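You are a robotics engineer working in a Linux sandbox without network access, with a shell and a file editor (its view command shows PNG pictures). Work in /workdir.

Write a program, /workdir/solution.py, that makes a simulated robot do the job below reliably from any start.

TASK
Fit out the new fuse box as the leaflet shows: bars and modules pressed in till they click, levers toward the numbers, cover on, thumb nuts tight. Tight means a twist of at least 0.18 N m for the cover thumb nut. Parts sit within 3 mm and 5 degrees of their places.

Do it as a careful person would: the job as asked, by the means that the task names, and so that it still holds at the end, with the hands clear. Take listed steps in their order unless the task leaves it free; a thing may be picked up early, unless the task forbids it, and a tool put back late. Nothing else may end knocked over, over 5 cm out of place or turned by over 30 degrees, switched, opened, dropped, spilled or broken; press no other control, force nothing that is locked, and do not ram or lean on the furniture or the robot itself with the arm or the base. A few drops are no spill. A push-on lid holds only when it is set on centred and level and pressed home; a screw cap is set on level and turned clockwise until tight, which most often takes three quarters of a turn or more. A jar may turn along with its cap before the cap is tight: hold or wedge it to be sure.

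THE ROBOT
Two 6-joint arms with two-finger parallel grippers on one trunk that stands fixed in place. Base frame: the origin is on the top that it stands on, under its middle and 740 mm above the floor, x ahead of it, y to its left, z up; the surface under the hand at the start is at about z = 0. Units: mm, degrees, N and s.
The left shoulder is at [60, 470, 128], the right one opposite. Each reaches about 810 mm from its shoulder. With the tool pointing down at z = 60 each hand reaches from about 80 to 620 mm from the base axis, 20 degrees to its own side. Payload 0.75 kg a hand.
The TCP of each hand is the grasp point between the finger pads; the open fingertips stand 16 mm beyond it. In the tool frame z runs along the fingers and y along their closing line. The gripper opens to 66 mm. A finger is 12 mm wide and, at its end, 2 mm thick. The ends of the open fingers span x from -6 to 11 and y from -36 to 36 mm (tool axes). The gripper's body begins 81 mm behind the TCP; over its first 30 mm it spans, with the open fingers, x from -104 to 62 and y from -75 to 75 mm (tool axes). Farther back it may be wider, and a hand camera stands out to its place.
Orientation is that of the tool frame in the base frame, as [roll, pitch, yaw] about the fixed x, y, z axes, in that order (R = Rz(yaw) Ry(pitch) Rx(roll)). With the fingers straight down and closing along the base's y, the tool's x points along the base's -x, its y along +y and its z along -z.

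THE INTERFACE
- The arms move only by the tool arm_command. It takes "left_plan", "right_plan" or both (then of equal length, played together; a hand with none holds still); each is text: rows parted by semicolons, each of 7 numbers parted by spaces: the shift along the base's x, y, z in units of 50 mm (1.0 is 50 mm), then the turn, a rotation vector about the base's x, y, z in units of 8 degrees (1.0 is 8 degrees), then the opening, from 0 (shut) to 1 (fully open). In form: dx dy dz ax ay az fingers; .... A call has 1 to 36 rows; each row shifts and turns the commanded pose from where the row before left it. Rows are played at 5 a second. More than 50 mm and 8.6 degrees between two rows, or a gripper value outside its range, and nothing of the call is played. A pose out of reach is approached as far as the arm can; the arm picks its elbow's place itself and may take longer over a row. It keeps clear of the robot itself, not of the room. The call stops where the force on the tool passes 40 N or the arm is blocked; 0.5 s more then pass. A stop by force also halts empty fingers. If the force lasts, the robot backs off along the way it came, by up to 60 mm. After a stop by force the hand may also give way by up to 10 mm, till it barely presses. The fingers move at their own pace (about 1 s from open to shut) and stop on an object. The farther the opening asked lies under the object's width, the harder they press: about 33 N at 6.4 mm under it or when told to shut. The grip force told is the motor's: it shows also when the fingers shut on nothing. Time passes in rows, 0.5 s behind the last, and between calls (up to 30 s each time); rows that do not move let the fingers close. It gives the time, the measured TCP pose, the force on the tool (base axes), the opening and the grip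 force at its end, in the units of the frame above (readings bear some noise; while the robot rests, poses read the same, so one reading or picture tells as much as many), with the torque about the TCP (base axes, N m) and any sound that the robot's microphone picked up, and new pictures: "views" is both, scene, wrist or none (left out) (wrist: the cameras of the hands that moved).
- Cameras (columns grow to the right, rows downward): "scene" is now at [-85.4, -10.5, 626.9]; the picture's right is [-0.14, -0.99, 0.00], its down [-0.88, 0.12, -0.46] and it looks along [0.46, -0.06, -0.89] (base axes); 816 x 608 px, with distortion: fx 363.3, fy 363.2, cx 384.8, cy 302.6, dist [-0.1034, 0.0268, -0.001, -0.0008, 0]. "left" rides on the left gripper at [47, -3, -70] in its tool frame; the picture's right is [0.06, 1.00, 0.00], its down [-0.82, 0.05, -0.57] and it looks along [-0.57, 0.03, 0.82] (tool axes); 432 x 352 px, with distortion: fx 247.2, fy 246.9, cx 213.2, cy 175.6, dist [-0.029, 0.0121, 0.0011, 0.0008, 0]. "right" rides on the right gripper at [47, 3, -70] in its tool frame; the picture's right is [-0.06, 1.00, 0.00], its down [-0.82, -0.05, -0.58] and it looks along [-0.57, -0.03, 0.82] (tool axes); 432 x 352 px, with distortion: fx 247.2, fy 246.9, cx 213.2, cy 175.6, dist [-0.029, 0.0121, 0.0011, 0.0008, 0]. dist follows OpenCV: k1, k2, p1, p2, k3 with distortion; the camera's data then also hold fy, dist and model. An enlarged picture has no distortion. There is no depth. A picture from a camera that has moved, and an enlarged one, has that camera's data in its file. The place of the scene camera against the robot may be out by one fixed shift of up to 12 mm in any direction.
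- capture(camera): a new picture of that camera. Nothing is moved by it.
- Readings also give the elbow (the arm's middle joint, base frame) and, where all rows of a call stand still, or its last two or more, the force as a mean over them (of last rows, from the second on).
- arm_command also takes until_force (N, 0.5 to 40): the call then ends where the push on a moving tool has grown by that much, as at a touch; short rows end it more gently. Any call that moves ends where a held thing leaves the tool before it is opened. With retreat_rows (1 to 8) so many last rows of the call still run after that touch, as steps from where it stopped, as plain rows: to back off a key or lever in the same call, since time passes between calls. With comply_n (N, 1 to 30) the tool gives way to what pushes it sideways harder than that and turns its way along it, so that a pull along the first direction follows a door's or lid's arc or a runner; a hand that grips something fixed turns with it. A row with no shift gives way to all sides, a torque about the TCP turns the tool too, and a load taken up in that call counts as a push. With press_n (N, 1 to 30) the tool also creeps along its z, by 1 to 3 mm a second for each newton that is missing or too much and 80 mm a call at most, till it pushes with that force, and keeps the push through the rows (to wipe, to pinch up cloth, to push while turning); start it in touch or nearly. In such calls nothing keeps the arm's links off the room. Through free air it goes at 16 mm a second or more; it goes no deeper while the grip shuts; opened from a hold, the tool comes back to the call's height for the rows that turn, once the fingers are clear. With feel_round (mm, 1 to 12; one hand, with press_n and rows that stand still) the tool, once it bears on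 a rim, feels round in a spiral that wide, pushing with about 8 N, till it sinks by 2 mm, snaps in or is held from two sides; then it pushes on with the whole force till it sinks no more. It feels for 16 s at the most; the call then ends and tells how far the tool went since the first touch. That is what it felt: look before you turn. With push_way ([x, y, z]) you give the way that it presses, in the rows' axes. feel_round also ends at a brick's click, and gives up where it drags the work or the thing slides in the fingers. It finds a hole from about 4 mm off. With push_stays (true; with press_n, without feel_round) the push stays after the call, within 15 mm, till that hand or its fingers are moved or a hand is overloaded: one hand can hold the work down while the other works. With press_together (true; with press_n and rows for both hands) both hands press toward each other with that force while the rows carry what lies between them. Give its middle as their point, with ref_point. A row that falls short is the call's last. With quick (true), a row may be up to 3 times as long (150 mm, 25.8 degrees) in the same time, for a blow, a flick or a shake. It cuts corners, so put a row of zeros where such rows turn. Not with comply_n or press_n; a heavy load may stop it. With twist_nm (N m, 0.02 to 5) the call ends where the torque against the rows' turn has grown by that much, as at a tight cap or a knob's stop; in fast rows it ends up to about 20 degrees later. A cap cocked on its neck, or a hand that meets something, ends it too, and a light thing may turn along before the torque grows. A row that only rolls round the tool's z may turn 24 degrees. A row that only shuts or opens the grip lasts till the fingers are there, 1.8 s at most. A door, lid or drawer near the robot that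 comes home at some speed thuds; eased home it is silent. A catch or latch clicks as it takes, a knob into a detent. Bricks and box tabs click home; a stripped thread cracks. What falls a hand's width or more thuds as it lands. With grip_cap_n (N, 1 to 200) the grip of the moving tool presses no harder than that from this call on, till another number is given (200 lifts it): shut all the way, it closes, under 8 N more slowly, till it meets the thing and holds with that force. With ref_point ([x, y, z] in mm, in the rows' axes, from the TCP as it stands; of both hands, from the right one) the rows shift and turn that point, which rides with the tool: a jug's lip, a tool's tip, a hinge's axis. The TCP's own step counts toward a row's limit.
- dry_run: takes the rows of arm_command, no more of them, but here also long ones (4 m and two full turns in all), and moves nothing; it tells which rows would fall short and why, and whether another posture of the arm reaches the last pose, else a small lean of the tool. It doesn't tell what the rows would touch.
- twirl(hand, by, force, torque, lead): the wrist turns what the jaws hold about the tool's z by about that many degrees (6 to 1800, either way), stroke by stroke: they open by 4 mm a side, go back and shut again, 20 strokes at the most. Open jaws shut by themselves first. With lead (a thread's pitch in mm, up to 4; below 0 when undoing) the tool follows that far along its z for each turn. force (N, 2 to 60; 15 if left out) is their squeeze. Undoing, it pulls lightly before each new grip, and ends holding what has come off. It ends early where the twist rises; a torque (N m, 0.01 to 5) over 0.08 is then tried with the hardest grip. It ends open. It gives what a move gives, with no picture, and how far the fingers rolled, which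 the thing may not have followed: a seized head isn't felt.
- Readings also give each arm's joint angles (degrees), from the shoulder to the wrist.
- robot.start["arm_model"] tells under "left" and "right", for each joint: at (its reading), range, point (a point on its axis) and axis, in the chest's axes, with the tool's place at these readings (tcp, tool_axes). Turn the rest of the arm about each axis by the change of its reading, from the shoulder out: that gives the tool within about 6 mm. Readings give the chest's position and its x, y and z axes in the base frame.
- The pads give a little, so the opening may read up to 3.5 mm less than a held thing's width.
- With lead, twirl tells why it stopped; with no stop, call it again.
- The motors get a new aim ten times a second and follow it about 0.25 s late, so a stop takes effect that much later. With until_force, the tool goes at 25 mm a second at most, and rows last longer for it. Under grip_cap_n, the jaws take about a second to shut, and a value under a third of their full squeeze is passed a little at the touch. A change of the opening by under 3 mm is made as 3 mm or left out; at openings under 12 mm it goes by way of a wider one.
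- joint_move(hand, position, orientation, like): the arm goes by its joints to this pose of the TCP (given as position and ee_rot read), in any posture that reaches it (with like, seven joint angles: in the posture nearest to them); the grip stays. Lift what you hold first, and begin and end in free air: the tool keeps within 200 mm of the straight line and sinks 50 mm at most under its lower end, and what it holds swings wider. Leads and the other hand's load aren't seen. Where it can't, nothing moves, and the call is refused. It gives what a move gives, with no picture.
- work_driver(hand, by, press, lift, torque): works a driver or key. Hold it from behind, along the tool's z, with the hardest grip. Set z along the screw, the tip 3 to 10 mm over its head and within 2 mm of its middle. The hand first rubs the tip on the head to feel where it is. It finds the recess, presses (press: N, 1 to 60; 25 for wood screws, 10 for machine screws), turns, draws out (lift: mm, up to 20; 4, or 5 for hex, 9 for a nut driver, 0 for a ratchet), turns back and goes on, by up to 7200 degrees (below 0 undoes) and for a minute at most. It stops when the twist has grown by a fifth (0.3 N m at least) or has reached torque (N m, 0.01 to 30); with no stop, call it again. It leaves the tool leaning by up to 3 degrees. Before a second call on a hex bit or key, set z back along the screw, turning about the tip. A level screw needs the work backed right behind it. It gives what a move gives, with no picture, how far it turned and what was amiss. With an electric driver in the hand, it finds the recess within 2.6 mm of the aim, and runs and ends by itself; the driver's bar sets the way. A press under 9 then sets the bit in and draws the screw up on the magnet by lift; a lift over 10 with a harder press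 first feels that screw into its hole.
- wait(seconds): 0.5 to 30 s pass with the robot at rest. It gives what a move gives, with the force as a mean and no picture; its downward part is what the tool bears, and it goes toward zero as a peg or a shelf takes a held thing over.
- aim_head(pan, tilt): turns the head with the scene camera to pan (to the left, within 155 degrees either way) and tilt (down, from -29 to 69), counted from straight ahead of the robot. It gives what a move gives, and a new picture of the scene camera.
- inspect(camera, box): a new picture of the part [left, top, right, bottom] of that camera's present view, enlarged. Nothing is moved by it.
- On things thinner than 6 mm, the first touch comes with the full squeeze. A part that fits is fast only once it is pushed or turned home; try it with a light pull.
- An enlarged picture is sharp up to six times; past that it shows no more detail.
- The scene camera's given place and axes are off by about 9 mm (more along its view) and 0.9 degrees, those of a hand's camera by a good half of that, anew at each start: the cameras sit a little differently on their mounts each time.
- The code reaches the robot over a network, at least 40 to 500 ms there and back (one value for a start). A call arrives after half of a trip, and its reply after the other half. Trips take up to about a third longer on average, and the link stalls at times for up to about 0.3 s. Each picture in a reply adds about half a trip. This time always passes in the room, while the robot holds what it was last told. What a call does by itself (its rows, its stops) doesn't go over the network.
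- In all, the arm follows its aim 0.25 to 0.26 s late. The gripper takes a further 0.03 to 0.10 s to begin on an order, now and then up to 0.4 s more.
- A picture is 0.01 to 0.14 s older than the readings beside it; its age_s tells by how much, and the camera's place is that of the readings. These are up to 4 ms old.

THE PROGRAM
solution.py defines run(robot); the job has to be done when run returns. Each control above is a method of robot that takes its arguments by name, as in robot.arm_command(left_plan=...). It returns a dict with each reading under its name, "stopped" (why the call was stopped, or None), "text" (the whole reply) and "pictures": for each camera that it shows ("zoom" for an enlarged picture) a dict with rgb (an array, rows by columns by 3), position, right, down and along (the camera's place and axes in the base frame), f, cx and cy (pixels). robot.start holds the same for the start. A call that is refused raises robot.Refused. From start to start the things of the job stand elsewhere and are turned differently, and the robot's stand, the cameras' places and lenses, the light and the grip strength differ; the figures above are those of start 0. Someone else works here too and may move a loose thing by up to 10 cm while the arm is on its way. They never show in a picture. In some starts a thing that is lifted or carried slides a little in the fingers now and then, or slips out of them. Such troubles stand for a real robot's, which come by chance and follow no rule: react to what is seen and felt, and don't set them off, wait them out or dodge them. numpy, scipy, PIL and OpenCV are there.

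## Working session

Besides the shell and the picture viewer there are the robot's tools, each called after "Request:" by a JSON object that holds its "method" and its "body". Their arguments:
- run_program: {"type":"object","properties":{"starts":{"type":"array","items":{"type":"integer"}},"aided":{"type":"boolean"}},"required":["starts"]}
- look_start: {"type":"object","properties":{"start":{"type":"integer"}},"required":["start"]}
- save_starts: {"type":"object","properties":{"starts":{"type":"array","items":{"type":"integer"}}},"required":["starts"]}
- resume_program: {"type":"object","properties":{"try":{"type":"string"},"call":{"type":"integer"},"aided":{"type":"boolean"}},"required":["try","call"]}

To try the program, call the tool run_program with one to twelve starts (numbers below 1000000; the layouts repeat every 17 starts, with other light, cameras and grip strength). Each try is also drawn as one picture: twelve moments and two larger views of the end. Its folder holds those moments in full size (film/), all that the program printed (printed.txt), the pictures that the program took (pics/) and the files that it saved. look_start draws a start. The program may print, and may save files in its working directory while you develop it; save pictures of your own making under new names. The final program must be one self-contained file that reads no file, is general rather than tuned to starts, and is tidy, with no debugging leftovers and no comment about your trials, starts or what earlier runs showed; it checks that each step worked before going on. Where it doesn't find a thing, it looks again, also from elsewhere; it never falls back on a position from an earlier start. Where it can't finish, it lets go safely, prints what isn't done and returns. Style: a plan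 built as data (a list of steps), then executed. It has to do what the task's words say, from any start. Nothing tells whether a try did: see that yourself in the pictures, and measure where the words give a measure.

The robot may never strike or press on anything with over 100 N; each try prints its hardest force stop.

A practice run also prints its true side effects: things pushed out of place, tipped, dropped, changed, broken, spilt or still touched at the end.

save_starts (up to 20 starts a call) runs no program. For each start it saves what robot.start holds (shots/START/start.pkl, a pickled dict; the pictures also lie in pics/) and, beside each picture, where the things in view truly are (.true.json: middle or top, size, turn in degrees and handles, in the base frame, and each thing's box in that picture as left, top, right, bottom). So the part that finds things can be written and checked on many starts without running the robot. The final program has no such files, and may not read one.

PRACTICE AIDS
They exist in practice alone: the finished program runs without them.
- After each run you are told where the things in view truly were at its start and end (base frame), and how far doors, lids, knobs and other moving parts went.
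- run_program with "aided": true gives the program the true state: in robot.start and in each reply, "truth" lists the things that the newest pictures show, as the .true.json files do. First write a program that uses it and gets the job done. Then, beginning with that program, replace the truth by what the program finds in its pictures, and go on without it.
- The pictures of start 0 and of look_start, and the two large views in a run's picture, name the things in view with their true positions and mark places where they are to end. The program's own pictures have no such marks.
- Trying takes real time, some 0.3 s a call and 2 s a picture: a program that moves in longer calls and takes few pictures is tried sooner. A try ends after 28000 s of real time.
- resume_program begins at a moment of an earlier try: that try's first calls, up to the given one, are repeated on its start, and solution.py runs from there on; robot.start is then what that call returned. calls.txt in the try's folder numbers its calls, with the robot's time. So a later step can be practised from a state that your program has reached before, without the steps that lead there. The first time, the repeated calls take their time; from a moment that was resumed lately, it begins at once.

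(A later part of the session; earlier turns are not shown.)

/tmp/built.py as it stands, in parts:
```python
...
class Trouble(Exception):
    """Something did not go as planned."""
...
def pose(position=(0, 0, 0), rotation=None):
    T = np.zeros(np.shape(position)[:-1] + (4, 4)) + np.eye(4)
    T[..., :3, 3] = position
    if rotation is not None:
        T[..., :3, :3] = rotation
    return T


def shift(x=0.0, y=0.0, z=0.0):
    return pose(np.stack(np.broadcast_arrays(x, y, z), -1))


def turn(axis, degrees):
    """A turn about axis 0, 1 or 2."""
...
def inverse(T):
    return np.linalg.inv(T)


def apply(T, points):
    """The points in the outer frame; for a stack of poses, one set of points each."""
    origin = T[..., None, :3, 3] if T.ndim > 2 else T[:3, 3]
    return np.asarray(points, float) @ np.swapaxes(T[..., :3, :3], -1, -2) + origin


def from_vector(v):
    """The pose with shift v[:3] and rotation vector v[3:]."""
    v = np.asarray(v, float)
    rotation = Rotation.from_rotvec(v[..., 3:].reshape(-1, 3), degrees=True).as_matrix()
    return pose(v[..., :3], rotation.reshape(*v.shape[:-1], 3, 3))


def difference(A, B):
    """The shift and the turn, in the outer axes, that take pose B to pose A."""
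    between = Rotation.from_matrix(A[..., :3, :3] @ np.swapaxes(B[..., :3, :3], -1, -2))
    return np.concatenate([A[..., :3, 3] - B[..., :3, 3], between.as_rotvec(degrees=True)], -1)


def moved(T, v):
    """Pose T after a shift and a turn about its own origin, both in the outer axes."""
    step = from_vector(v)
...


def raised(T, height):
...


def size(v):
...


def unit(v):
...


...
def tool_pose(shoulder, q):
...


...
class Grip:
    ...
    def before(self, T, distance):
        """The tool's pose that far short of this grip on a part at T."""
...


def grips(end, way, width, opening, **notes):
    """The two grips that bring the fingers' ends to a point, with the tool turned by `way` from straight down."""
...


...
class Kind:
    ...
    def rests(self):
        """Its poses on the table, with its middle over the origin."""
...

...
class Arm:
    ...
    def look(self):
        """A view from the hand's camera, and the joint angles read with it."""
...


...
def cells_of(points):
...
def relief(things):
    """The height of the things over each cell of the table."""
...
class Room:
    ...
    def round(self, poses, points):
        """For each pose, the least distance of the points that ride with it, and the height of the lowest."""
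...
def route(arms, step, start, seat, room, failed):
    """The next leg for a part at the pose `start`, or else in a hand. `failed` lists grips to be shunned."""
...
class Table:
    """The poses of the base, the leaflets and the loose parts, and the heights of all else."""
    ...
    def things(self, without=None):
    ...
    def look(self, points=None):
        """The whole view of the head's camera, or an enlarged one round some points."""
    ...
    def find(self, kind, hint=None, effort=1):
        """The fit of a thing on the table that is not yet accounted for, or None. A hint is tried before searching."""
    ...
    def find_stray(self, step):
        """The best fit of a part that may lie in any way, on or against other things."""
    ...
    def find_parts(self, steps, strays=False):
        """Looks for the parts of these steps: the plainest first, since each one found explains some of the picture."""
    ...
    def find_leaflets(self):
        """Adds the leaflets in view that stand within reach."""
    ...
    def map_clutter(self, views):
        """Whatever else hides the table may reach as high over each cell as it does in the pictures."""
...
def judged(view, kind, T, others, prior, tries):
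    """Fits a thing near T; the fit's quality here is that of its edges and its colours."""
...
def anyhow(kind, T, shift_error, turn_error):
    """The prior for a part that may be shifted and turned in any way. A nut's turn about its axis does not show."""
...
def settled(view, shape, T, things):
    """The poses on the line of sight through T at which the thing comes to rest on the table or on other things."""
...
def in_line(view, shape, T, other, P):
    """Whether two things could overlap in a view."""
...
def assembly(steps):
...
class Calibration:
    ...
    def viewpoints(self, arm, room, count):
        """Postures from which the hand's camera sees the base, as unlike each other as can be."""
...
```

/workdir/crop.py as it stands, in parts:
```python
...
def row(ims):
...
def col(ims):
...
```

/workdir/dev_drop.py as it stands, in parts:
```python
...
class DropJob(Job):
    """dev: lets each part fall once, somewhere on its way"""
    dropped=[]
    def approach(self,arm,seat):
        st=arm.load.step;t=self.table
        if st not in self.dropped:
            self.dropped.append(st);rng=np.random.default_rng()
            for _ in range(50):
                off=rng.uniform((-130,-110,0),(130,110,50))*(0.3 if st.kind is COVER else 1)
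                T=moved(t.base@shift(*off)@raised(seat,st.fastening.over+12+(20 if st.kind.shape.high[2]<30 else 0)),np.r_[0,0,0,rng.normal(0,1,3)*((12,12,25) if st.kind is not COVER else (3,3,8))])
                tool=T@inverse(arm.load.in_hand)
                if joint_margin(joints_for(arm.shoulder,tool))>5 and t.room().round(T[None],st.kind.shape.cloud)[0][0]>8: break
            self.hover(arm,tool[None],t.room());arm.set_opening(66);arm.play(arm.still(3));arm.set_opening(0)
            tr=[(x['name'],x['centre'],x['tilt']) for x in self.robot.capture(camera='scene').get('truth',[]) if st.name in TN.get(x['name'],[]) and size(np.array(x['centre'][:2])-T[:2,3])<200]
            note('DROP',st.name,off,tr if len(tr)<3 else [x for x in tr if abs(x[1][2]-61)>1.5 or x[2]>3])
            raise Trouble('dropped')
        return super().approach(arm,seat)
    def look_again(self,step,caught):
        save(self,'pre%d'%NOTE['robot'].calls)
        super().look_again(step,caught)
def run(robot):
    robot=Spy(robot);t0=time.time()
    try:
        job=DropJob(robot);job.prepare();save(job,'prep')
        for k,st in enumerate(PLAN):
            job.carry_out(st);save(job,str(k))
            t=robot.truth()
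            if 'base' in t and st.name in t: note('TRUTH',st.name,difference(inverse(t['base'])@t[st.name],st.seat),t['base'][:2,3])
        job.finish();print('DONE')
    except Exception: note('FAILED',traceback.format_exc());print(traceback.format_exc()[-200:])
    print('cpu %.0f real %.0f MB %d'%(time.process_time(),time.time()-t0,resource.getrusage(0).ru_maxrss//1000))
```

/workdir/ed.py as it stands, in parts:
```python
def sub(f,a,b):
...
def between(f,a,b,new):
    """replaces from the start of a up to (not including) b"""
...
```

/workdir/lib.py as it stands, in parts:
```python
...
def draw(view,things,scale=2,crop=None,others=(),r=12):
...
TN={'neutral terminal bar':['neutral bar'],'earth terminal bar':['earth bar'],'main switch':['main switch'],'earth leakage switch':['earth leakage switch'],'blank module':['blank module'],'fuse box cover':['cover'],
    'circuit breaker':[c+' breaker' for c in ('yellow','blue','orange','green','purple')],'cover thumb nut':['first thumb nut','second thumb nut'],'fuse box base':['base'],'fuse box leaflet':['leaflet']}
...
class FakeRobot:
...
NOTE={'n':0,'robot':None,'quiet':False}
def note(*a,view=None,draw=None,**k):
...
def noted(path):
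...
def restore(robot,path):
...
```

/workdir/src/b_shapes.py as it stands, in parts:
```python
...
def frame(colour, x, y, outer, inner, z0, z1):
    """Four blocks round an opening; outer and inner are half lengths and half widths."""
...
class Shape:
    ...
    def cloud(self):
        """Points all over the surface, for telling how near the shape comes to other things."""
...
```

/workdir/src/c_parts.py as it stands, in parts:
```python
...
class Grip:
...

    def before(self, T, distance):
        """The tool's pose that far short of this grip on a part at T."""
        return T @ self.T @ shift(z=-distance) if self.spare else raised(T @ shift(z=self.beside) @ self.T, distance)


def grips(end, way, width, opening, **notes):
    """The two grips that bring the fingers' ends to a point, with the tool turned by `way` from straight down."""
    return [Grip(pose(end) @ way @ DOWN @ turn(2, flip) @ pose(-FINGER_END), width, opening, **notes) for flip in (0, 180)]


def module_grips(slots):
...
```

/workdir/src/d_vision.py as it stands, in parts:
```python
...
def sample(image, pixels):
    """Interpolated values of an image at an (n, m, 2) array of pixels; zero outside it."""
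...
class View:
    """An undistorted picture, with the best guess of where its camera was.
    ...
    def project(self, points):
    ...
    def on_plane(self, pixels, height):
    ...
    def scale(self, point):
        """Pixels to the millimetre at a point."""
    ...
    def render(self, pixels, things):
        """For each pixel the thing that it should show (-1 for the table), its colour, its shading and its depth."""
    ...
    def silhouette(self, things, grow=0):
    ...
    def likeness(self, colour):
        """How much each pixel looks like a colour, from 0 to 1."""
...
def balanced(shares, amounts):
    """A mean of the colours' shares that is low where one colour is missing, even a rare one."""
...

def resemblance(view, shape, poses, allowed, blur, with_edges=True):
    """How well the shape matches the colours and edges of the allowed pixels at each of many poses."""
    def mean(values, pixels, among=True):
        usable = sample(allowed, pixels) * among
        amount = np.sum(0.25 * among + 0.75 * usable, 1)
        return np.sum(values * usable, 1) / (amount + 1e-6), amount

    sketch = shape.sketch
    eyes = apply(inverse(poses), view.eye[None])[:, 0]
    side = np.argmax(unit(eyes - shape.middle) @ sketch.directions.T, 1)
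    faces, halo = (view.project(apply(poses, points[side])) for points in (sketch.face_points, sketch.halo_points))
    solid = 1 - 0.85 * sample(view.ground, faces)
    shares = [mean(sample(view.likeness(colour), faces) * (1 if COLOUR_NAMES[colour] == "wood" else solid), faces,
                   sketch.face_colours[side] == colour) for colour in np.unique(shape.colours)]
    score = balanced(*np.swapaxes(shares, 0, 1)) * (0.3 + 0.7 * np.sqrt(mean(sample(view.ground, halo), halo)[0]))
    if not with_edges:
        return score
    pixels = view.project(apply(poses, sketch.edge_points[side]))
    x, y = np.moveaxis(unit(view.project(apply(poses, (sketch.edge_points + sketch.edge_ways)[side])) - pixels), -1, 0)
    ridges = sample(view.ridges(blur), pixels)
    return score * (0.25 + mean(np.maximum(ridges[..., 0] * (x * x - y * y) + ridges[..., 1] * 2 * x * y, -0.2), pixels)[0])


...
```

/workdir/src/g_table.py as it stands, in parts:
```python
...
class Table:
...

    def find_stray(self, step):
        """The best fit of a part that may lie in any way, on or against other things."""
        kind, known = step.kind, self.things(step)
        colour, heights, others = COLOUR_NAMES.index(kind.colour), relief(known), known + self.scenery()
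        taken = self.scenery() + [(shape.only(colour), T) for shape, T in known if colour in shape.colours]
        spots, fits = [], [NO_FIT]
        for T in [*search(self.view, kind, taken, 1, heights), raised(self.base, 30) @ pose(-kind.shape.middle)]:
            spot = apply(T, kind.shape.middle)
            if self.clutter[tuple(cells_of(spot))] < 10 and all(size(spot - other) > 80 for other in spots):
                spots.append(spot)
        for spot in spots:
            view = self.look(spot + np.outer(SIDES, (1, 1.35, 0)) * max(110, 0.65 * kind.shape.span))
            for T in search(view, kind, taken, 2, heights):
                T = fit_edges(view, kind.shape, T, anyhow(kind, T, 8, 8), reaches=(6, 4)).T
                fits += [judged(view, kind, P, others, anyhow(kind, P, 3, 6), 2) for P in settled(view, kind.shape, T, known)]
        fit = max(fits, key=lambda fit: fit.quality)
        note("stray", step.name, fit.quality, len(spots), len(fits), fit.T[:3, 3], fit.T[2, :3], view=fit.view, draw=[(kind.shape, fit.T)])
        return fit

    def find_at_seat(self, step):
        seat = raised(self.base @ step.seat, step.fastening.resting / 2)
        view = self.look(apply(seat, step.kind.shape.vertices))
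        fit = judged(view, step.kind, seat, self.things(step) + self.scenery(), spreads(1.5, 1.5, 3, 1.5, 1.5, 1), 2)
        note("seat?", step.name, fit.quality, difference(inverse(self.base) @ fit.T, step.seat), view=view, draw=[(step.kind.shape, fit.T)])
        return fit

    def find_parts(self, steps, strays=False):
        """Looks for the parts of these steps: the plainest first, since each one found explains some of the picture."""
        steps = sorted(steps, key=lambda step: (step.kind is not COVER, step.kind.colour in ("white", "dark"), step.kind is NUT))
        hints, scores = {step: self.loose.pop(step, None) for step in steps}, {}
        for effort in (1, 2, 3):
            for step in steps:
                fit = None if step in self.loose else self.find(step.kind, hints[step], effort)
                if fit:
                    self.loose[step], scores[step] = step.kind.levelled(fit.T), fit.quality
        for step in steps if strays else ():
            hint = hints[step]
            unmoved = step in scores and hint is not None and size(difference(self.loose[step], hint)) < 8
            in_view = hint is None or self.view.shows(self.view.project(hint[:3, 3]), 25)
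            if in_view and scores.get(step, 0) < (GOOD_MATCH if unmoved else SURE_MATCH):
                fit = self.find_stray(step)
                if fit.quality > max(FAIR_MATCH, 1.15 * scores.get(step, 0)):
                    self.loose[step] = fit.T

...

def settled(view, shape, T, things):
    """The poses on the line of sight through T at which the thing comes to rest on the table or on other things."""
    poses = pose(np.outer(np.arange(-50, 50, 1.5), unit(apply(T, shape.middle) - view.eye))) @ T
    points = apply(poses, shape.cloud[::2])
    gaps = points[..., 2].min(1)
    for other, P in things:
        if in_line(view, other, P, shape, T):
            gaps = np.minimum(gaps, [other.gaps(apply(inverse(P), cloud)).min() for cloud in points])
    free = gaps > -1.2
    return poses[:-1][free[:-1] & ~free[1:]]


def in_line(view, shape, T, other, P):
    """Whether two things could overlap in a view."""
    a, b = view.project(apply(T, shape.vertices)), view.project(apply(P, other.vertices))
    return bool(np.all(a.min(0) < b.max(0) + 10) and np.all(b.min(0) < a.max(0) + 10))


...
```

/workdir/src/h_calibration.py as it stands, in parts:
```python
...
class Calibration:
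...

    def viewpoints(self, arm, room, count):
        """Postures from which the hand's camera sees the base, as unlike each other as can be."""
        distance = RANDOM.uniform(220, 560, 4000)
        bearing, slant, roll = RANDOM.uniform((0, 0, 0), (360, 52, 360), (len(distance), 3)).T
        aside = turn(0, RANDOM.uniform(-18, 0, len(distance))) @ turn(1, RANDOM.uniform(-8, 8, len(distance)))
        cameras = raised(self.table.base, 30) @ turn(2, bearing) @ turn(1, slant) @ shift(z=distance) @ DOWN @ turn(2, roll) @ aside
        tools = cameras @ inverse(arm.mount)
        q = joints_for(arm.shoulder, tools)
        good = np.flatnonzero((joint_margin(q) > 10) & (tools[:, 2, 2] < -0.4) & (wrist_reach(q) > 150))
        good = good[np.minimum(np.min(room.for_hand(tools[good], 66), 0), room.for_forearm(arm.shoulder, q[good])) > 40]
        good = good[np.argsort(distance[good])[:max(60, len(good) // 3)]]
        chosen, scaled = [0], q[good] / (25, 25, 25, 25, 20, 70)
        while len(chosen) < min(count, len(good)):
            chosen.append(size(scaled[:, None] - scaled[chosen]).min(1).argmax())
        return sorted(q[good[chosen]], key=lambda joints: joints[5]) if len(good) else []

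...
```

```bash
cd /workdir && cat > /tmp/e3.py <<'EOF'
from ed import *
between('d','def resemblance(',None,'''def facing(view, shape, poses):
    """For each pose, the direction of the shape's sketch that is nearest to the view's."""
    return np.argmax(unit(apply(inverse(poses), view.eye[None])[:, 0] - shape.middle) @ shape.sketch.directions.T, 1)


def along_edges(view, shape, poses, side, ridges):
    """The points on the sketch's edges, and how far a map of ridges runs their way there."""
    points = apply(poses, shape.sketch.edge_points[side])
    pixels = view.project(points)
    x, y = np.moveaxis(unit(view.project(points + shape.sketch.edge_ways[side] @ poses[:, :3, :3].swapaxes(1, 2)) - pixels), -1, 0)
    ridges = sample(ridges, pixels)
    return points, np.maximum(ridges[..., 0] * (x * x - y * y) + ridges[..., 1] * 2 * x * y, -0.2)


def resemblance(view, shape, poses, allowed, blur, with_edges=True):
    """How well the shape matches the colours and edges of the allowed pixels at each of many poses."""
    def mean(values, pixels, among=True):
        usable = sample(allowed, pixels) * among
        amount = np.sum(0.25 * among + 0.75 * usable, 1)
        return np.sum(values * usable, 1) / (amount + 1e-6), amount

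    sketch, side = shape.sketch, facing(view, shape, poses)
    faces, halo = (view.project(apply(poses, points[side])) for points in (sketch.face_points, sketch.halo_points))
    solid = 1 - 0.85 * sample(view.ground, faces)
    shares = [mean(sample(view.likeness(colour), faces) * (1 if COLOUR_NAMES[colour] == "wood" else solid), faces,
                   sketch.face_colours[side] == colour) for colour in np.unique(shape.colours)]
    score = balanced(*np.swapaxes(shares, 0, 1)) * (0.3 + 0.7 * np.sqrt(mean(sample(view.ground, halo), halo)[0]))
    if not with_edges:
        return score
    points, ridges = along_edges(view, shape, poses, side, view.ridges(blur))
    return score * (0.25 + mean(ridges, view.project(points))[0])


def onto_pixels(view, kind, poses, pixels):
    """Shifts the poses, level, till some point of the thing's telling colour shows at the pixels."""
    sketch = kind.shape.sketch
    own = sketch.face_points[sketch.face_colours == COLOUR_NAMES.index(kind.colour)]
    points = apply(poses, own[RANDOM.integers(len(own), size=len(poses)), None])[:, 0]
    return pose(view.on_plane(pixels, points[:, 2]) - points) @ poses


def over_table(view, pixels, height):
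    places = view.on_plane(pixels, height)[..., :2]
    return np.all((places > TABLE_LOW) & (places < TABLE_HIGH), -1)


def distinct(kind, poses, scores, count, apart):
    """The best poses, leaving out those that differ from a better one by less than `apart` of the thing's size."""
    marks = apply(poses, np.array([kind.shape.low, kind.shape.high, kind.shape.middle]))
    marks = marks[:, 2 * (len(kind.symmetries) > 2):].reshape(len(poses), -1)
    scores, chosen = scores.copy(), []
    while len(chosen) < count and scores.max() > -np.inf:
        chosen.append(scores.argmax())
        scores[size(marks - marks[chosen[-1]]) < apart * kind.shape.span] = -np.inf
    return poses[chosen]


def fittest(view, kind, poses, score, axes, strides, effort, repeats=1):
    """Thins out the poses and improves them by ever smaller random moves, as long as the strides along these axes."""
    def scores_of(poses, blur, with_edges=True):
        return np.concatenate([score(part, blur, with_edges) for part in np.array_split(poses, 1 + len(poses) // 2000)])

    blur = max(1.0, round(kind.shape.span * view.scale(poses[:, :3, 3].mean(0)) / 40))
    poses = poses[np.argsort(-scores_of(poses, blur, False))[:3000 * effort]]
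    poses = distinct(kind, poses, scores_of(poses, blur), 80 * effort, 0.2)
    for step, survivors in np.repeat([(0.06, 60), (0.05, 40), (0.035, 28), (0.025, 18), (0.015, 12), (0.01, 4)], repeats, 0):
        middles = pose(apply(poses, kind.shape.middle[None]), axes)
        moves = RANDOM.standard_normal((len(poses), 16, 6)) * step * strides * (np.arange(16) > 0)[:, None]
        moves *= RANDOM.random(moves.shape) < 4 / np.count_nonzero(strides)
        tried = middles @ from_vector(moves) @ inverse(middles) @ poses[:, None]
        scores = scores_of(tried.reshape(-1, 4, 4), blur if step > 0.02 else max(1.0, blur / 2)).reshape(-1, 16)
        poses = distinct(kind, tried[np.arange(len(poses)), scores.argmax(1)], scores.max(1), survivors * effort, 0.15)
    return poses


def search(view, kind, taken, effort=1):
    """The most likely poses of a thing that rests on the table, best first, where none of the things taken hides it."""
    shape, allowed = kind.shape, np.float32(~view.silhouette(taken))
    pixels = np.argwhere(view.likeness(COLOUR_NAMES.index(kind.colour)) * allowed * (1 - view.ground) > 0.3)[:, ::-1]
    pixels = pixels[over_table(view, pixels, shape.high[2] / 2)]
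    if not len(pixels):
        return np.zeros((0, 4, 4))
    count = effort * min(9000, 600 + 8 * len(pixels))
    poses = turn(2, RANDOM.uniform(-kind.swing, kind.swing, count)) @ kind.rests[RANDOM.integers(len(kind.rests), size=count)]
    return fittest(view, kind, onto_pixels(view, kind, poses, pixels[RANDOM.integers(len(pixels), size=count)]),
                   lambda poses, *detail: resemblance(view, shape, poses, allowed, *detail),
                   None, np.array([0.7 * shape.span, 0.7 * shape.span, 0, 0, 0, min(kind.swing, 150)]), effort)


# ---------------------------------------------------------------------------
# Searching a picture for a part that has fallen and may lie in any way, on or against other things
# ---------------------------------------------------------------------------

FACES_DOWN = np.array([np.eye(4), turn(0, 90), turn(0, -90), turn(1, 90), turn(1, -90), turn(0, 180)])
EDGE_WIDTH, EDGE_PAR = 8.0, 0.3  # an edge counts like a strip of colour that wide, by how much stronger it shows than that


class Novelty:
    """What a view shows beyond the known things. The scenery and the clutter may look like anything."""

    def __init__(self, view, things, scenery, clutter):
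        def full(values, grow=1, how=cv2.INTER_LINEAR):
            values = cv2.resize(np.float32(values).reshape(*grid.shape[:2], -1), (view.width, view.height), interpolation=how)
            return cv2.dilate(values, np.ones((grow, grow), np.uint8))

        grid = np.dstack(np.meshgrid(np.arange(1, view.width, 3), np.arange(1, view.height, 3)))
        pixels = grid.reshape(-1, 2)
        which, colours, shade, depth = map(np.concatenate, zip(*(view.render(part, things + scenery) for part in np.array_split(pixels, 8))))
        cluttered = (clutter[tuple(cells_of(view.on_plane(pixels, 0)).T)] > 0) | ~over_table(view, pixels, 0)
        self.view, self.heights, self.maps = view, relief(things), {}
        self.free = 1 - full((which >= len(things)) | ((which < 0) & cluttered), 5)
        self.explained = np.max([view.ground] + [view.likeness(colour) * full(colours == colour, 5) for colour in np.unique(colours)], 0)
        self.depth = full(np.minimum(depth, 5000), how=cv2.INTER_NEAREST)
        self.expected = View(dict(rgb=np.uint8(full(PALETTE[colours] * shade[:, None])), f=view.f, cx=0, cy=0), view.T)
        self.scale = view.scale(view.on_plane(np.array([view.width, view.height]) / 2, 30))
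        missing = EDGE_PAR * size(self.expected.ridges(2.0)) - np.sum(view.ridges(2.0) * self.expected.ridges(2.0), -1)
        self.missing = cv2.GaussianBlur(missing, (0, 0), 3 * self.scale) * self.free * EDGE_WIDTH * self.scale / 4

    def gain(self, colour, blur):
        """For each pixel, how much better a face of this colour would explain it, and the known edges missing there."""
        if (colour, blur) not in self.maps:
            gain = np.log((self.view.likeness(colour) * (1 - 0.85 * self.view.ground) + 0.1) / (self.explained + 0.1))
            self.maps[colour, blur] = cv2.GaussianBlur(np.minimum(gain, 3 * self.free), (0, 0), blur) + self.missing
        return self.maps[colour, blur]

    def ridges(self, blur):
        if blur not in self.maps:
            known = np.clip(1.5 * np.sum(unit(self.view.ridges(blur)) * self.expected.ridges(max(blur, 2.0)), -1), 0, 1)
            self.maps[blur] = self.view.ridges(blur) * ((1 - 0.8 * known) * self.free)[..., None]
        return self.maps[blur]

    def gap(self, shape, poses):
        """How far the shape is above what it could rest on."""
        points = apply(poses, shape.cloud[::1 + len(shape.cloud) // 120])
        return (points[..., 2] - self.heights[tuple(np.moveaxis(cells_of(points), -1, 0))]).min(1)

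    def score(self, shape, poses, blur, whole=True):
        """How much the shape would explain at each pose, in square millimetres; less where it floats or sinks in."""
        def in_sight(points):
            return np.clip((sample(self.depth, view.project(points)) - (points - view.eye) @ view.T[:3, 2]) / 8 + 2, 0, 1)

        view, sketch, side = self.view, shape.sketch, facing(self.view, shape, poses)
        points, zoom = apply(poses, sketch.face_points[side]), view.scale(poses[:, :3, 3]) / self.scale
        pixels = view.project(points)
        gains = sum(sample(self.gain(colour, blur), pixels) * (sketch.face_colours[side] == colour) for colour in np.unique(shape.colours))
        score = np.sum(gains * in_sight(points) * sketch.face_areas[side], 1) * zoom ** 2
        if not whole:
            return score
        points, ridges = along_edges(view, shape, poses, side, self.ridges(blur))
        score += np.mean((ridges - EDGE_PAR) * in_sight(points), 1) * sketch.edge_length[side] * EDGE_WIDTH * zoom
        return score - 0.4 * shape.span * np.maximum(np.abs(self.gap(shape, poses) + 1) - 3, 0)

    def search(self, kind, effort):
        """The most likely poses of a part, best first, and their scores."""
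        view, shape, count = self.view, kind.shape, 12000 * effort
        fresh = view.likeness(COLOUR_NAMES.index(kind.colour)) * (1 - view.ground) * self.free * (1.05 - self.explained)
        chances = np.float64(cv2.GaussianBlur(fresh, (0, 0), 2 * self.scale)).ravel() ** 2 + 1e-12
        pixels = np.column_stack(np.divmod(RANDOM.choice(len(chances), count, p=chances / chances.sum()), view.width)[::-1])
        poses = turn(2, RANDOM.uniform(-180, 180, count)) @ FACES_DOWN[RANDOM.integers(len(FACES_DOWN), size=count)]
        poses = moved(poses, RANDOM.standard_normal((count, 6)) * (0, 0, 0, 1, 1, 0) * RANDOM.choice((2, 6, 15, 35), (count, 1)))
        poses = onto_pixels(view, kind, raised(poses, 40), pixels)
        for _ in range(3):
            rays = apply(poses, shape.middle[None])[:, 0] - view.eye
            poses = pose(rays * (-self.gap(shape, poses) / rays[:, 2])[:, None]) @ poses
        poses = fittest(view, kind, poses, lambda *arguments: self.score(shape, *arguments), view.T[:3, :3],
                        np.r_[shape.span * np.array([0.7, 0.7, 1.4]), 150, 150, 150], effort, 3)
        return poses, self.score(shape, poses, max(1.0, round(self.scale)))
''')
between('g','    def find_stray(','    def find_at_seat','''    def find_stray(self, step):
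        """The best fit of a part that may lie in any way, on or against other things."""
        kind, known, scenery = step.kind, self.things(step), self.scenery()
        spots, fits = [], [NO_FIT]
        for T in [*Novelty(self.view, known, scenery, self.clutter).search(kind, 1)[0], self.base @ pose(-kind.shape.middle)]:
            if all(size((apply(T, kind.shape.middle) - spot)[:2]) > 70 for spot in spots):
                spots.append(apply(T, kind.shape.middle))
        for spot in spots:
            view = self.look(spot + np.outer(SIDES, (1, 1.35, 0)) * max(110, 0.65 * kind.shape.span))
            fits.append(fallen(Novelty(view, known, scenery, self.clutter), kind, known + scenery))
        fit = max(fits, key=lambda fit: fit.quality)
        note("stray", step.name, fit.quality, len(spots), apply(fit.T, kind.shape.middle), fit.T[2, :3], view=fit.view, draw=[(kind.shape, fit.T)])
        return fit

''')
between('g','def settled(','def in_line(','''def fallen(novelty, kind, others):
    """The best fit among the poses at which a part explains much of what is new in a view."""
    poses, scores = novelty.search(kind, 2)
    fits = [NO_FIT]
    for T in poses[scores > max(8 * kind.shape.span, 0.6 * scores.max())]:
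        for along in (0, -8, 8):
            start = pose(along * novelty.view.T[:3, 2]) @ T
            if novelty.gap(kind.shape, start[None])[0] > -8:
                fits.append(judged(novelty.view, kind, start, others, anyhow(kind, T, 3.5, 7), 2))
    shares = novelty.score(kind.shape, np.array([fit.T for fit in fits]), 2.0) / scores.max()
    best = np.argmax([fit.quality * np.clip(share, 0, 1) ** 0.5 for fit, share in zip(fits, shares)])
    note("fallen", scores, shares[best], fits[best].quality)
    return fits[best]


''')
EOF
python /tmp/e3.py && cat > s2.py <<'EOF'
import lib
from lib import *
from crop import row,col
class Stub: pass
def load(s):
    S=pickle.load(open(s['state'],'rb'));r=Stub();r.start=S['start'];job=restore(r,s['state']);t=job.table
    for a in job.arms: a.load=None
    st=[p for p in PLAN if p.name==s['name']][0];t.loose.pop(st,None)
    for a in job.arms:
        q=np.r_[PARKED[0]*a.side,PARKED[1:5],0];T=tool_pose(SHOULDERS[a.hand],q-a.offsets)
        a.reply=dict(a.reply,**{a.hand+'_position':T[:3,3],a.hand+'_ee_rot':Rotation.from_matrix(T[:3,:3]).as_euler('xyz',degrees=True)})
    return job,t,st,t.scenery()
if __name__=='__main__':
  NOTE['quiet']=True
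  S=pickle.load(open('drops.pkl','rb'));ims=[]
  for i in eval(sys.argv[1]):
    s=S[i];job,t,st,sc=load(s);k=st.kind;c=np.array(s['truth'][0][1]);out='%d %s %s full:'%(i,s['name'],s['truth'][0][1:])
    v,_=noted(s['full']);poses,scores=Novelty(v,t.things(),sc,t.clutter).search(k,1)
    out+=' '.join('%d/%d'%(size(apply(T,k.shape.middle)-c),x) for T,x in zip(poses,scores))
    if s['zoom']:
        v,_=noted(s['zoom']);t0=time.time();N=Novelty(v,t.things(),sc,t.clutter)
        for rep in range(int(sys.argv[2])):
            f=fallen(N,k,t.things()+sc);out+=' | %.2f %s %d'%(f.quality,(apply(f.T,k.shape.middle)-c).round().astype(int),np.degrees(np.arccos(f.T[2,2])))
        out+=' %.0fs'%(time.time()-t0)
        if f.quality>0: im=draw(v,[(k.shape,f.T)],1,crop=40,r=14);ims.append(cv2.resize(im,None,fx=260/im.shape[0],fy=260/im.shape[0]))
    print(out,flush=True)
  cv2.imwrite('view/a.png',col([row(ims[a:a+4]) for a in range(0,len(ims),4)]))
EOF
python s2.py 'range(12)' 3
```

```text
0 neutral bar ([186.0, -70.0, 36.0], 0) full:14/1752 6/1745 11/1639 21/1610 | 0.48 [2 3 1] 0 | 0.49 [ 3  3 -1] 0 | 0.49 [2 3 1] 0 15s
1 earth bar ([231.0, -69.0, 38.0], 87) full:4/5492 4/5355 18/5325 21/5054 | 0.66 [1 3 3] 90 | 0.66 [1 3 3] 90 | 0.66 [2 3 1] 90 11s
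2 main switch ([219.0, -79.0, 47.0], 100) full:9/5123 16/4942 9/4888 5/4852 | 0.52 [ 3  3 -1] 100 | 0.52 [ 2  3 -1] 100 | 0.42 [ 2  3 -1] 100 13s
3 neutral bar ([27.0, -265.0, 7.0], 90) full:14/5231 8/5180 6/5128 29/5043
4 earth bar ([203.0, -304.0, 40.0], 90) full:1/4664 19/4631 25/4597 25/4560 | 0.55 [-9  5  6] 91 | 0.57 [-6  3  1] 92 | 0.57 [-6  3  1] 92 10s
5 neutral bar ([468.0, 13.0, 7.0], 90) full:33/2148 46/2118 20/2097 22/2094 | 0.38 [-17  -3  15] 95 | 0.51 [-9  2  4] 90 | 0.50 [-10   2   5] 90 12s
6 earth bar ([370.0, 77.0, 7.0], 90) full:32/3262 35/3183 46/3089 27/3055
7 main switch ([215.0, 78.0, 49.0], 85) full:16/5197 13/4949 7/4806 8/4753 | 0.61 [-6  0  0] 84 | 0.61 [-5  1 -1] 84 | 0.59 [-5  1  0] 84 14s
8 earth leakage switch ([211.0, 58.0, 48.0], 89) full:7/3884 19/3830 7/3222 18/3144 | 0.00 [-211  -58  -11] 0 | 0.00 [-211  -58  -11] 0 | 0.00 [-211  -58  -11] 0 4s
9 neutral bar ([229.0, 198.0, 48.0], 92) full:16/4085 16/4062 14/4005 22/3996 | 0.56 [6 2 3] 90 | 0.56 [6 2 1] 90 | 0.56 [6 2 2] 90 12s
10 earth bar ([397.0, 130.0, 7.0], 90) full:32/3147 14/2956 30/2857 34/2823
11 main switch ([225.0, 47.0, 66.0], 7) full:19/2367 10/1997 10/1830 7/1640 | 0.54 [7 2 1] 6 | 0.54 [7 2 0] 6 | 0.55 [6 2 2] 6 15s
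```

```bash
cd /workdir && cat > /tmp/e4.py <<'EOF'
from ed import *
between('c','    def before(self, T, distance):','def grips(end','''    def before(self, T, distance):
        """The tool's pose that far short of this grip on a part at T: over it, but square to the closing line."""
        if self.spare:
            return T @ self.T @ shift(z=-distance)
        tool = T @ shift(z=self.beside) @ self.T
        up = unit((0, 0, 1) - tool[..., 2:3, 1] * tool[..., :3, 1])
        return pose(up * np.asarray(distance)[..., None]) @ tool


''')
sub('g','''            hint = hints[step]
            unmoved = step in scores and hint is not None and size(difference(self.loose[step], hint)) < 8
''','''            hint, middle = hints[step], step.kind.shape.middle
            unmoved = step in scores and hint is not None and size(apply(self.loose[step], middle) - apply(hint, middle)) < 6
''')
EOF
python /tmp/e4.py && python - <<'EOF'
import re
s=open('/workdir/dev_drop.py').read()
s=s.replace("""        super().look_again(step,caught)
""","""        super().look_again(step,caught)
        if self.where is not None:
            v=self.table.look(self.where+np.outer(SIDES,(1,1.35,0))*max(110,0.65*step.kind.shape.span));self.where=None
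            note('dropview',view=v,draw=[(step.kind.shape,self.table.loose[step])] if step in self.table.loose else [])
""").replace("    dropped=[]\n","    dropped=[];where=None\n").replace("            raise Trouble('dropped')","            self.where=np.array(tr[0][1]) if len(tr)==1 else None\n            raise Trouble('dropped')")
s=s.replace("""            note('DROP',st.name,off,tr if len(tr)<3 else [x for x in tr if abs(x[1][2]-61)>1.5 or x[2]>3])
""","""            note('DROP',st.name,off,tr)
""").replace("""if st.name in TN.get(x['name'],[]) and size(np.array(x['centre'][:2])-T[:2,3])<200]""","""if st.name in TN.get(x['name'],[]) and all(size(np.array(x['centre'])-apply(P,sh.middle))>12 for sh,P in known)]""")
s=s.replace("            tr=[","            known=[(o.kind.shape,P) for o,P in t.loose.items()]+[(o.kind.shape,t.base@o.seat) for o in t.seated]\n            tr=[")
s=s.replace("print(traceback.format_exc()[-200:])","print(traceback.format_exc()[-90:])")
open('/workdir/dev_drop.py','w').write(s)
EOF
cat dev_drop.py | sed -n 5,26p; /usr/bin/time -v python p4.py 2>&1 | grep -v "^\s" | tail; /usr/bin/time -v python s2.py '[2]' 1 2>&1 | grep "Maximum res"; cp dev_drop.py solution.py
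```

```text
    """dev: lets each part fall once, somewhere on its way"""
    dropped=[];where=None
    def approach(self,arm,seat):
        st=arm.load.step;t=self.table
        if st not in self.dropped:
            self.dropped.append(st);rng=np.random.default_rng()
            for _ in range(50):
                off=rng.uniform((-130,-110,0),(130,110,50))*(0.3 if st.kind is COVER else 1)
                T=moved(t.base@shift(*off)@raised(seat,st.fastening.over+12+(20 if st.kind.shape.high[2]<30 else 0)),np.r_[0,0,0,rng.normal(0,1,3)*((12,12,25) if st.kind is not COVER else (3,3,8))])
                tool=T@inverse(arm.load.in_hand)
                if joint_margin(joints_for(arm.shoulder,tool))>5 and t.room().round(T[None],st.kind.shape.cloud)[0][0]>8: break
            self.hover(arm,tool[None],t.room());arm.set_opening(66);arm.play(arm.still(3));arm.set_opening(0)
            known=[(o.kind.shape,P) for o,P in t.loose.items()]+[(o.kind.shape,t.base@o.seat) for o in t.seated]
            tr=[(x['name'],x['centre'],x['tilt']) for x in self.robot.capture(camera='scene').get('truth',[]) if st.name in TN.get(x['name'],[]) and all(size(np.array(x['centre'])-apply(P,sh.middle))>12 for sh,P in known)]
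            note('DROP',st.name,off,tr)
            self.where=np.array(tr[0][1]) if len(tr)==1 else None
            raise Trouble('dropped')
        return super().approach(arm,seat)
    def look_again(self,step,caught):
        save(self,'pre%d'%NOTE['robot'].calls)
        super().look_again(step,caught)
        if self.where is not None:
bash: line 231: /usr/bin/time: No such file or directory
```

```bash
cd /workdir && timeout 300 python p4.py 2>&1 | tail -12; cat > q.py <<'EOF'
import resource
m=lambda t: print(t,resource.getrusage(0).ru_maxrss//1000,flush=True)
from lib import *
m('import');NOTE['quiet']=True
r=FakeRobot(34);t=Table(r,r.arms);t.view=t.look();m('fake')
f=t.find(BASE,effort=2);t.base=f.T;m('base');t.find_leaflets();m('leaf');t.find_parts(PLAN);m('parts');t.map_clutter([t.view]);m('clutter')
room=t.room();m('room')
for st in (PLAN[0],PLAN[2],PLAN[10]):
    route(r.arms,st,t.loose[st],t.base@st.seat,t.room(st),[]);m(st.name)
sh=assembly(tuple(PLAN[:11]));sh.edges;m('edges');sh.sketch;m('sketch');sh.cloud;m('cloud')
c=Calibration(t,f);c.viewpoints(r.arms[0],room,8);m('viewpoints')
EOF
python q.py
```

```text
029_start60 1200 0.8 2.2 left True 23 [24.19 -1.83 11.5 ] [-0.33 -0.24 -0.91] 53.3 [557.2  349.02   7.  ] [0. 1. 0.] 298
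029_start69 1276 0.8 1.9 right True 45 [-6.97  0.   56.63] [ 0.1   0.01 -0.99] 41.7 [ 344.6  -479.21    8.6 ] [1. 0. 0.] 313
029_start67 1272 0.9 0.6 right False 45 [-4.    0.   58.33] [ 0. -0. -1.] 33.0 [ 125.19 -261.11    8.6 ] [1. 0. 0.] 313
import 97
fake 149
base 865
leaf 865
parts 932
clutter 932
room 932
neutral bar 932
main switch 932
cover 932
edges 932
sketch 932
cloud 932
viewpoints 932
```

```bash
cd /workdir && cat > q.py <<'EOF'
import resource,sys
from lib import *
import lib
NOTE['quiet']=True
last=[0]
def prof(frame,event,arg):
    if event in('return','c_return'):
        m=resource.getrusage(0).ru_maxrss//1000
        if m>last[0]+30: print(m,frame.f_code.co_name,frame.f_lineno,arg if event=='c_return' else '');last[0]=m
r=FakeRobot(34);t=Table(r,r.arms);t.view=t.look()
sys.setprofile(prof)
f=t.find(BASE,effort=2)
EOF
python q.py | cut -c1-150
```

```text
149 _arrays_for_stack_dispatcher 209 <built-in function hasattr>
183 _wrapreduction 86 <built-in method reduce of numpy.ufunc object at 0x7f462a588e40>
214 dstack 733 
259 apply 57 
291 slopes 125 <built-in function Sobel>
322 apply 57 
367 project 60 
401 slopes 126 
442 project 60 
474 project 60 
506 slopes 125 <built-in function Sobel>
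557 project 60 
591 slopes 126 
628 apply 57 
664 apply 57 
698 slopes 125 <built-in function Sobel>
733 apply 57 
766 apply 57 
801 slopes 125 <built-in function Sobel>
836 apply 57 
```

Request:
{"method": "run_program", "body": {"starts": [86,88,89,75], "aided": true}}

```text
start 86: the program ran to its end; ended at 385 s after 364 calls; force stops 0; side effects: none; picture: runs/031_start86/film.png
truly, at the start (base frame, mm): fuse box base middle [285.0, -239.0, 42.0], turned -87.0 degrees; fuse box cover middle [171.0, 57.0, 31.0], turned -80.0 degrees; neutral terminal bar middle [390.0, 12.0, 7.0], turned 21.0 degrees; earth terminal bar middle [411.0, 165.0, 7.0], turned 23.0 degrees; main switch middle [550.0, -630.0, 18.0], turned -101.0 degrees; earth leakage switch middle [369.0, -541.0, 37.0], turned -91.0 degrees; circuit breaker middle [263.0, -518.0, 37.0], turned -105.0 degrees; circuit breaker middle [273.0, -428.0, 37.0], turned -77.0 degrees; circuit breaker middle [353.0, -664.0, 37.0], turned -109.0 degrees; circuit breaker middle [265.0, -475.0, 37.0], turned -90.0 degrees; circuit breaker middle [190.0, -605.0, 37.0], turned -64.0 degrees; blank module middle [422.0, -347.0, 9.0], turned 5.0 degrees; cover thumb nut middle [353.0, -433.0, 9.0], turned -174.0 degrees; cover thumb nut middle [427.0, -468.0, 9.0], turned -31.0 degrees; wing nut middle [380.0, 400.0, 11.0], turned -78.0 degrees; wing nut middle [440.0, 370.0, 11.0], turned -70.0 degrees
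truly, at the end (base frame, mm): 
 {reason}")
lib.Trouble: the neutral bar is not fitted: no grip brings it toward its seat

cpu 185 real 719 MB 850

start 88: the program ran to its end; ended at 470 s after 401 calls; force stops 0; side effects: none; picture: runs/031_start88/film.png
truly, at the start (base frame, mm): fuse box base middle [208.0, -95.0, 42.0], turned 93.0 degrees; fuse box cover middle [211.0, 232.0, 31.0], turned 102.0 degrees; neutral terminal bar middle [411.0, 156.0, 7.0], turned -94.0 degrees; earth terminal bar middle [463.0, 266.0, 7.0], turned -16.0 degrees; main switch middle [381.0, -98.0, 18.0], turned 3.0 degrees; earth leakage switch middle [381.0, -512.0, 18.0], turned -30.0 degrees; circuit breaker middle [282.0, -365.0, 37.0], turned -96.0 degrees; circuit breaker middle [281.0, -270.0, 37.0], turned -83.0 degrees; circuit breaker middle [220.0, -469.0, 37.0], turned -82.0 degrees; circuit breaker middle [178.0, -289.0, 37.0], turned -92.0 degrees; circuit breaker middle [318.0, -420.0, 37.0], turned -72.0 degrees; blank module middle [479.0, -384.0, 9.0], turned 23.0 degrees; cover thumb nut middle [360.0, -294.0, 9.0], turned -137.0 degrees; cover thumb nut middle [370.0, 65.0, 9.0], turned 123.0 degrees; wing nut middle [380.0, 475.0, 11.0], turned -98.0 degrees; wing nut middle [440.0, 445.0, 11.0], turned -86.0 degrees
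truly, at the end (base frame, mm): fuse box base middle [208.0, -95.0, 42.0], turned 93.0 degrees; fuse box cover middle [211.0, 232.0, 31.0], turned 102.0 degrees; neutral terminal bar middle [252.0, -13.0, 36.0], turned -44.0 degrees; earth terminal bar middle [463.0, 266.0, 7.0], turned -16.0 degrees; main switch middle [381.0, -98.0, 18.0], turned 3.0 degrees; earth leakage switch middle [381.0, -512.0, 18.0], turned -30.0 degrees; circuit breaker middle [282.0, -365.0, 37.0], turned -96.0 degrees; circuit breaker middle [281.0, -270.0, 37.0], turned -83.0 degrees; circuit breaker middle [220.0, -469.0, 37.0], turned -82.0 degrees; circuit breaker middle [178.0, -289.0, 37.0], turned -92.0 degrees; circuit breaker middle [318.0, -420.0, 37.0], turned -72.0 degrees; blank module middle [479.0, -384.0, 9.0], turned 23.0 degrees; cover thumb nut middle [360.0, -294.0, 9.0], turned -137.0 degrees; cover thumb nut middle [370.0, 65.0, 9.0], turned 123.0 degrees; wing nut middle [380.0, 550.0, 11.0], turned -78.0 degrees; wing nut middle [440.0, 520.0, 11.0], turned -70.0 degrees
 {reason}")
lib.Trouble: the neutral bar is not fitted: no grip brings it toward its seat

cpu 240 real 832 MB 896

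start 89: the program ran to its end; ended at 720 s after 626 calls; force stops 0; side effects: none; picture: runs/031_start89/film.png
truly, at the start (base frame, mm): fuse box base middle [253.0, -214.0, 42.0], turned -86.0 degrees; fuse box cover middle [215.0, 108.0, 31.0], turned -99.0 degrees; neutral terminal bar middle [522.0, 136.0, 7.0], turned 110.0 degrees; earth terminal bar middle [402.0, 98.0, 7.0], turned 84.0 degrees; main switch middle [361.0, -425.0, 37.0], turned -93.0 degrees; earth leakage switch middle [404.0, -602.0, 18.0], turned 88.0 degrees; circuit breaker middle [367.0, -520.0, 37.0], turned -80.0 degrees; circuit breaker middle [216.0, -399.0, 37.0], turned -101.0 degrees; circuit breaker middle [275.0, -634.0, 37.0], turned -105.0 degrees; circuit breaker middle [266.0, -511.0, 37.0], turned -80.0 degrees; circuit breaker middle [163.0, -568.0, 37.0], turned -57.0 degrees; blank module middle [474.0, -482.0, 9.0], turned -16.0 degrees; cover thumb nut middle [390.0, 16.0, 9.0], turned 57.0 degrees; cover thumb nut middle [415.0, -124.0, 9.0], turned -88.0 degrees; wing nut middle [380.0, 400.0, 11.0], turned -78.0 degrees; wing nut middle [440.0, 370.0, 11.0], turned -70.0 degrees
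truly, at the end (base frame, mm): fuse box base middle [253.0, -214.0, 42.0], turned -86.0 degrees; fuse box cover middle [215.0, 108.0, 31.0], turned -99.0 degrees; neutral terminal bar middle [312.0, -164.0, 48.0], turned 94.0 degrees; earth terminal bar middle [80.0, -295.0, 7.0], turned -88.0 degrees; main switch middle [361.0, -425.0, 37.0], turned -93.0 degrees; earth leakage switch middle [404.0, -602.0, 18.0], turned 88.0 degrees; circuit breaker middle [367.0, -520.0, 37.0], turned -80.0 degrees; circuit breaker middle [216.0, -399.0, 37.0], turned -101.0 degrees; circuit breaker middle [275.0, -634.0, 37.0], turned -105.0 degrees; circuit breaker middle [266.0, -511.0, 37.0], turned -80.0 degrees; circuit breaker middle [163.0, -568.0, 37.0], turned -57.0 degrees; blank module middle [474.0, -482.0, 9.0], turned -16.0 degrees; cover thumb nut middle [390.0, 16.0, 9.0], turned 57.0 degrees; cover thumb nut middle [415.0, -124.0, 9.0], turned -88.0 degrees; pulley bracket leaflet middle [589.0, 600.0, 133.0], turned -90.0 degrees; keeper bar middle [350.0, 600.0, 18.0], turned -90.0 degrees
ot fitted: {reason}")
lib.Trouble: the earth bar is not fitted: the fingers are not at it

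cpu 179 real 1004 MB 833

start 75: the program ran to its end; ended at 1474 s after 1157 calls; force stops 0; side effects: unit rcd on the floor; picture: runs/031_start75/film.png
truly, at the start (base frame, mm): fuse box base middle [246.0, -38.0, 42.0], turned -90.0 degrees; fuse box cover middle [221.0, 256.0, 31.0], turned -87.0 degrees; neutral terminal bar middle [488.0, 399.0, 7.0], turned 120.0 degrees; earth terminal bar middle [420.0, 346.0, 12.0], turned -66.0 degrees; main switch middle [379.0, -253.0, 18.0], turned 38.0 degrees; earth leakage switch middle [483.0, -460.0, 18.0], turned -68.0 degrees; circuit breaker middle [261.0, -332.0, 37.0], turned -99.0 degrees; circuit breaker middle [237.0, -221.0, 37.0], turned -62.0 degrees; circuit breaker middle [230.0, -433.0, 37.0], turned -100.0 degrees; circuit breaker middle [257.0, -288.0, 37.0], turned -89.0 degrees; circuit breaker middle [142.0, -320.0, 37.0], turned -66.0 degrees; blank module middle [403.0, -14.0, 9.0], turned -7.0 degrees; cover thumb nut middle [382.0, 112.0, 9.0], turned 120.0 degrees; cover thumb nut middle [367.0, 206.0, 9.0], turned -164.0 degrees; fuse box leaflet middle [589.0, -5.0, 133.0], turned -90.0 degrees; line cleat middle [370.0, 425.0, 13.0], turned -84.0 degrees
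truly, at the end (base frame, mm): fuse box base middle [246.0, -38.0, 42.0], turned -90.0 degrees; fuse box cover middle [221.0, 256.0, 31.0], turned -87.0 degrees; neutral terminal bar middle [307.0, 7.0, 48.0], turned -90.0 degrees; earth terminal bar middle [307.0, -85.0, 48.0], turned 90.0 degrees; main switch middle [247.0, 35.0, 62.0], turned -91.0 degrees; earth leakage switch middle [-46.0, 522.0, -722.0], turned 34.0 degrees; circuit breaker middle [261.0, -332.0, 37.0], turned -99.0 degrees; circuit breaker middle [237.0, -221.0, 37.0], turned -62.0 degrees; circuit breaker middle [230.0, -433.0, 37.0], turned -100.0 degrees; circuit breaker middle [257.0, -288.0, 37.0], turned -89.0 degrees; circuit breaker middle [142.0, -320.0, 37.0], turned -66.0 degrees; blank module middle [455.0, -15.0, 9.0], turned -32.0 degrees; cover thumb nut middle [382.0, 112.0, 9.0], turned 120.0 degrees; cover thumb nut middle [367.0, 206.0, 9.0], turned -164.0 degrees; gearbox leaflet middle [509.0, -775.0, 133.0], turned -90.0 degrees; line cleat middle [370.0, 425.0, 13.0], turned -84.0 degrees
t fitted: {reason}")
lib.Trouble: the earth leakage switch is not fitted: it is not found

cpu 490 real 2166 MB 1084
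```

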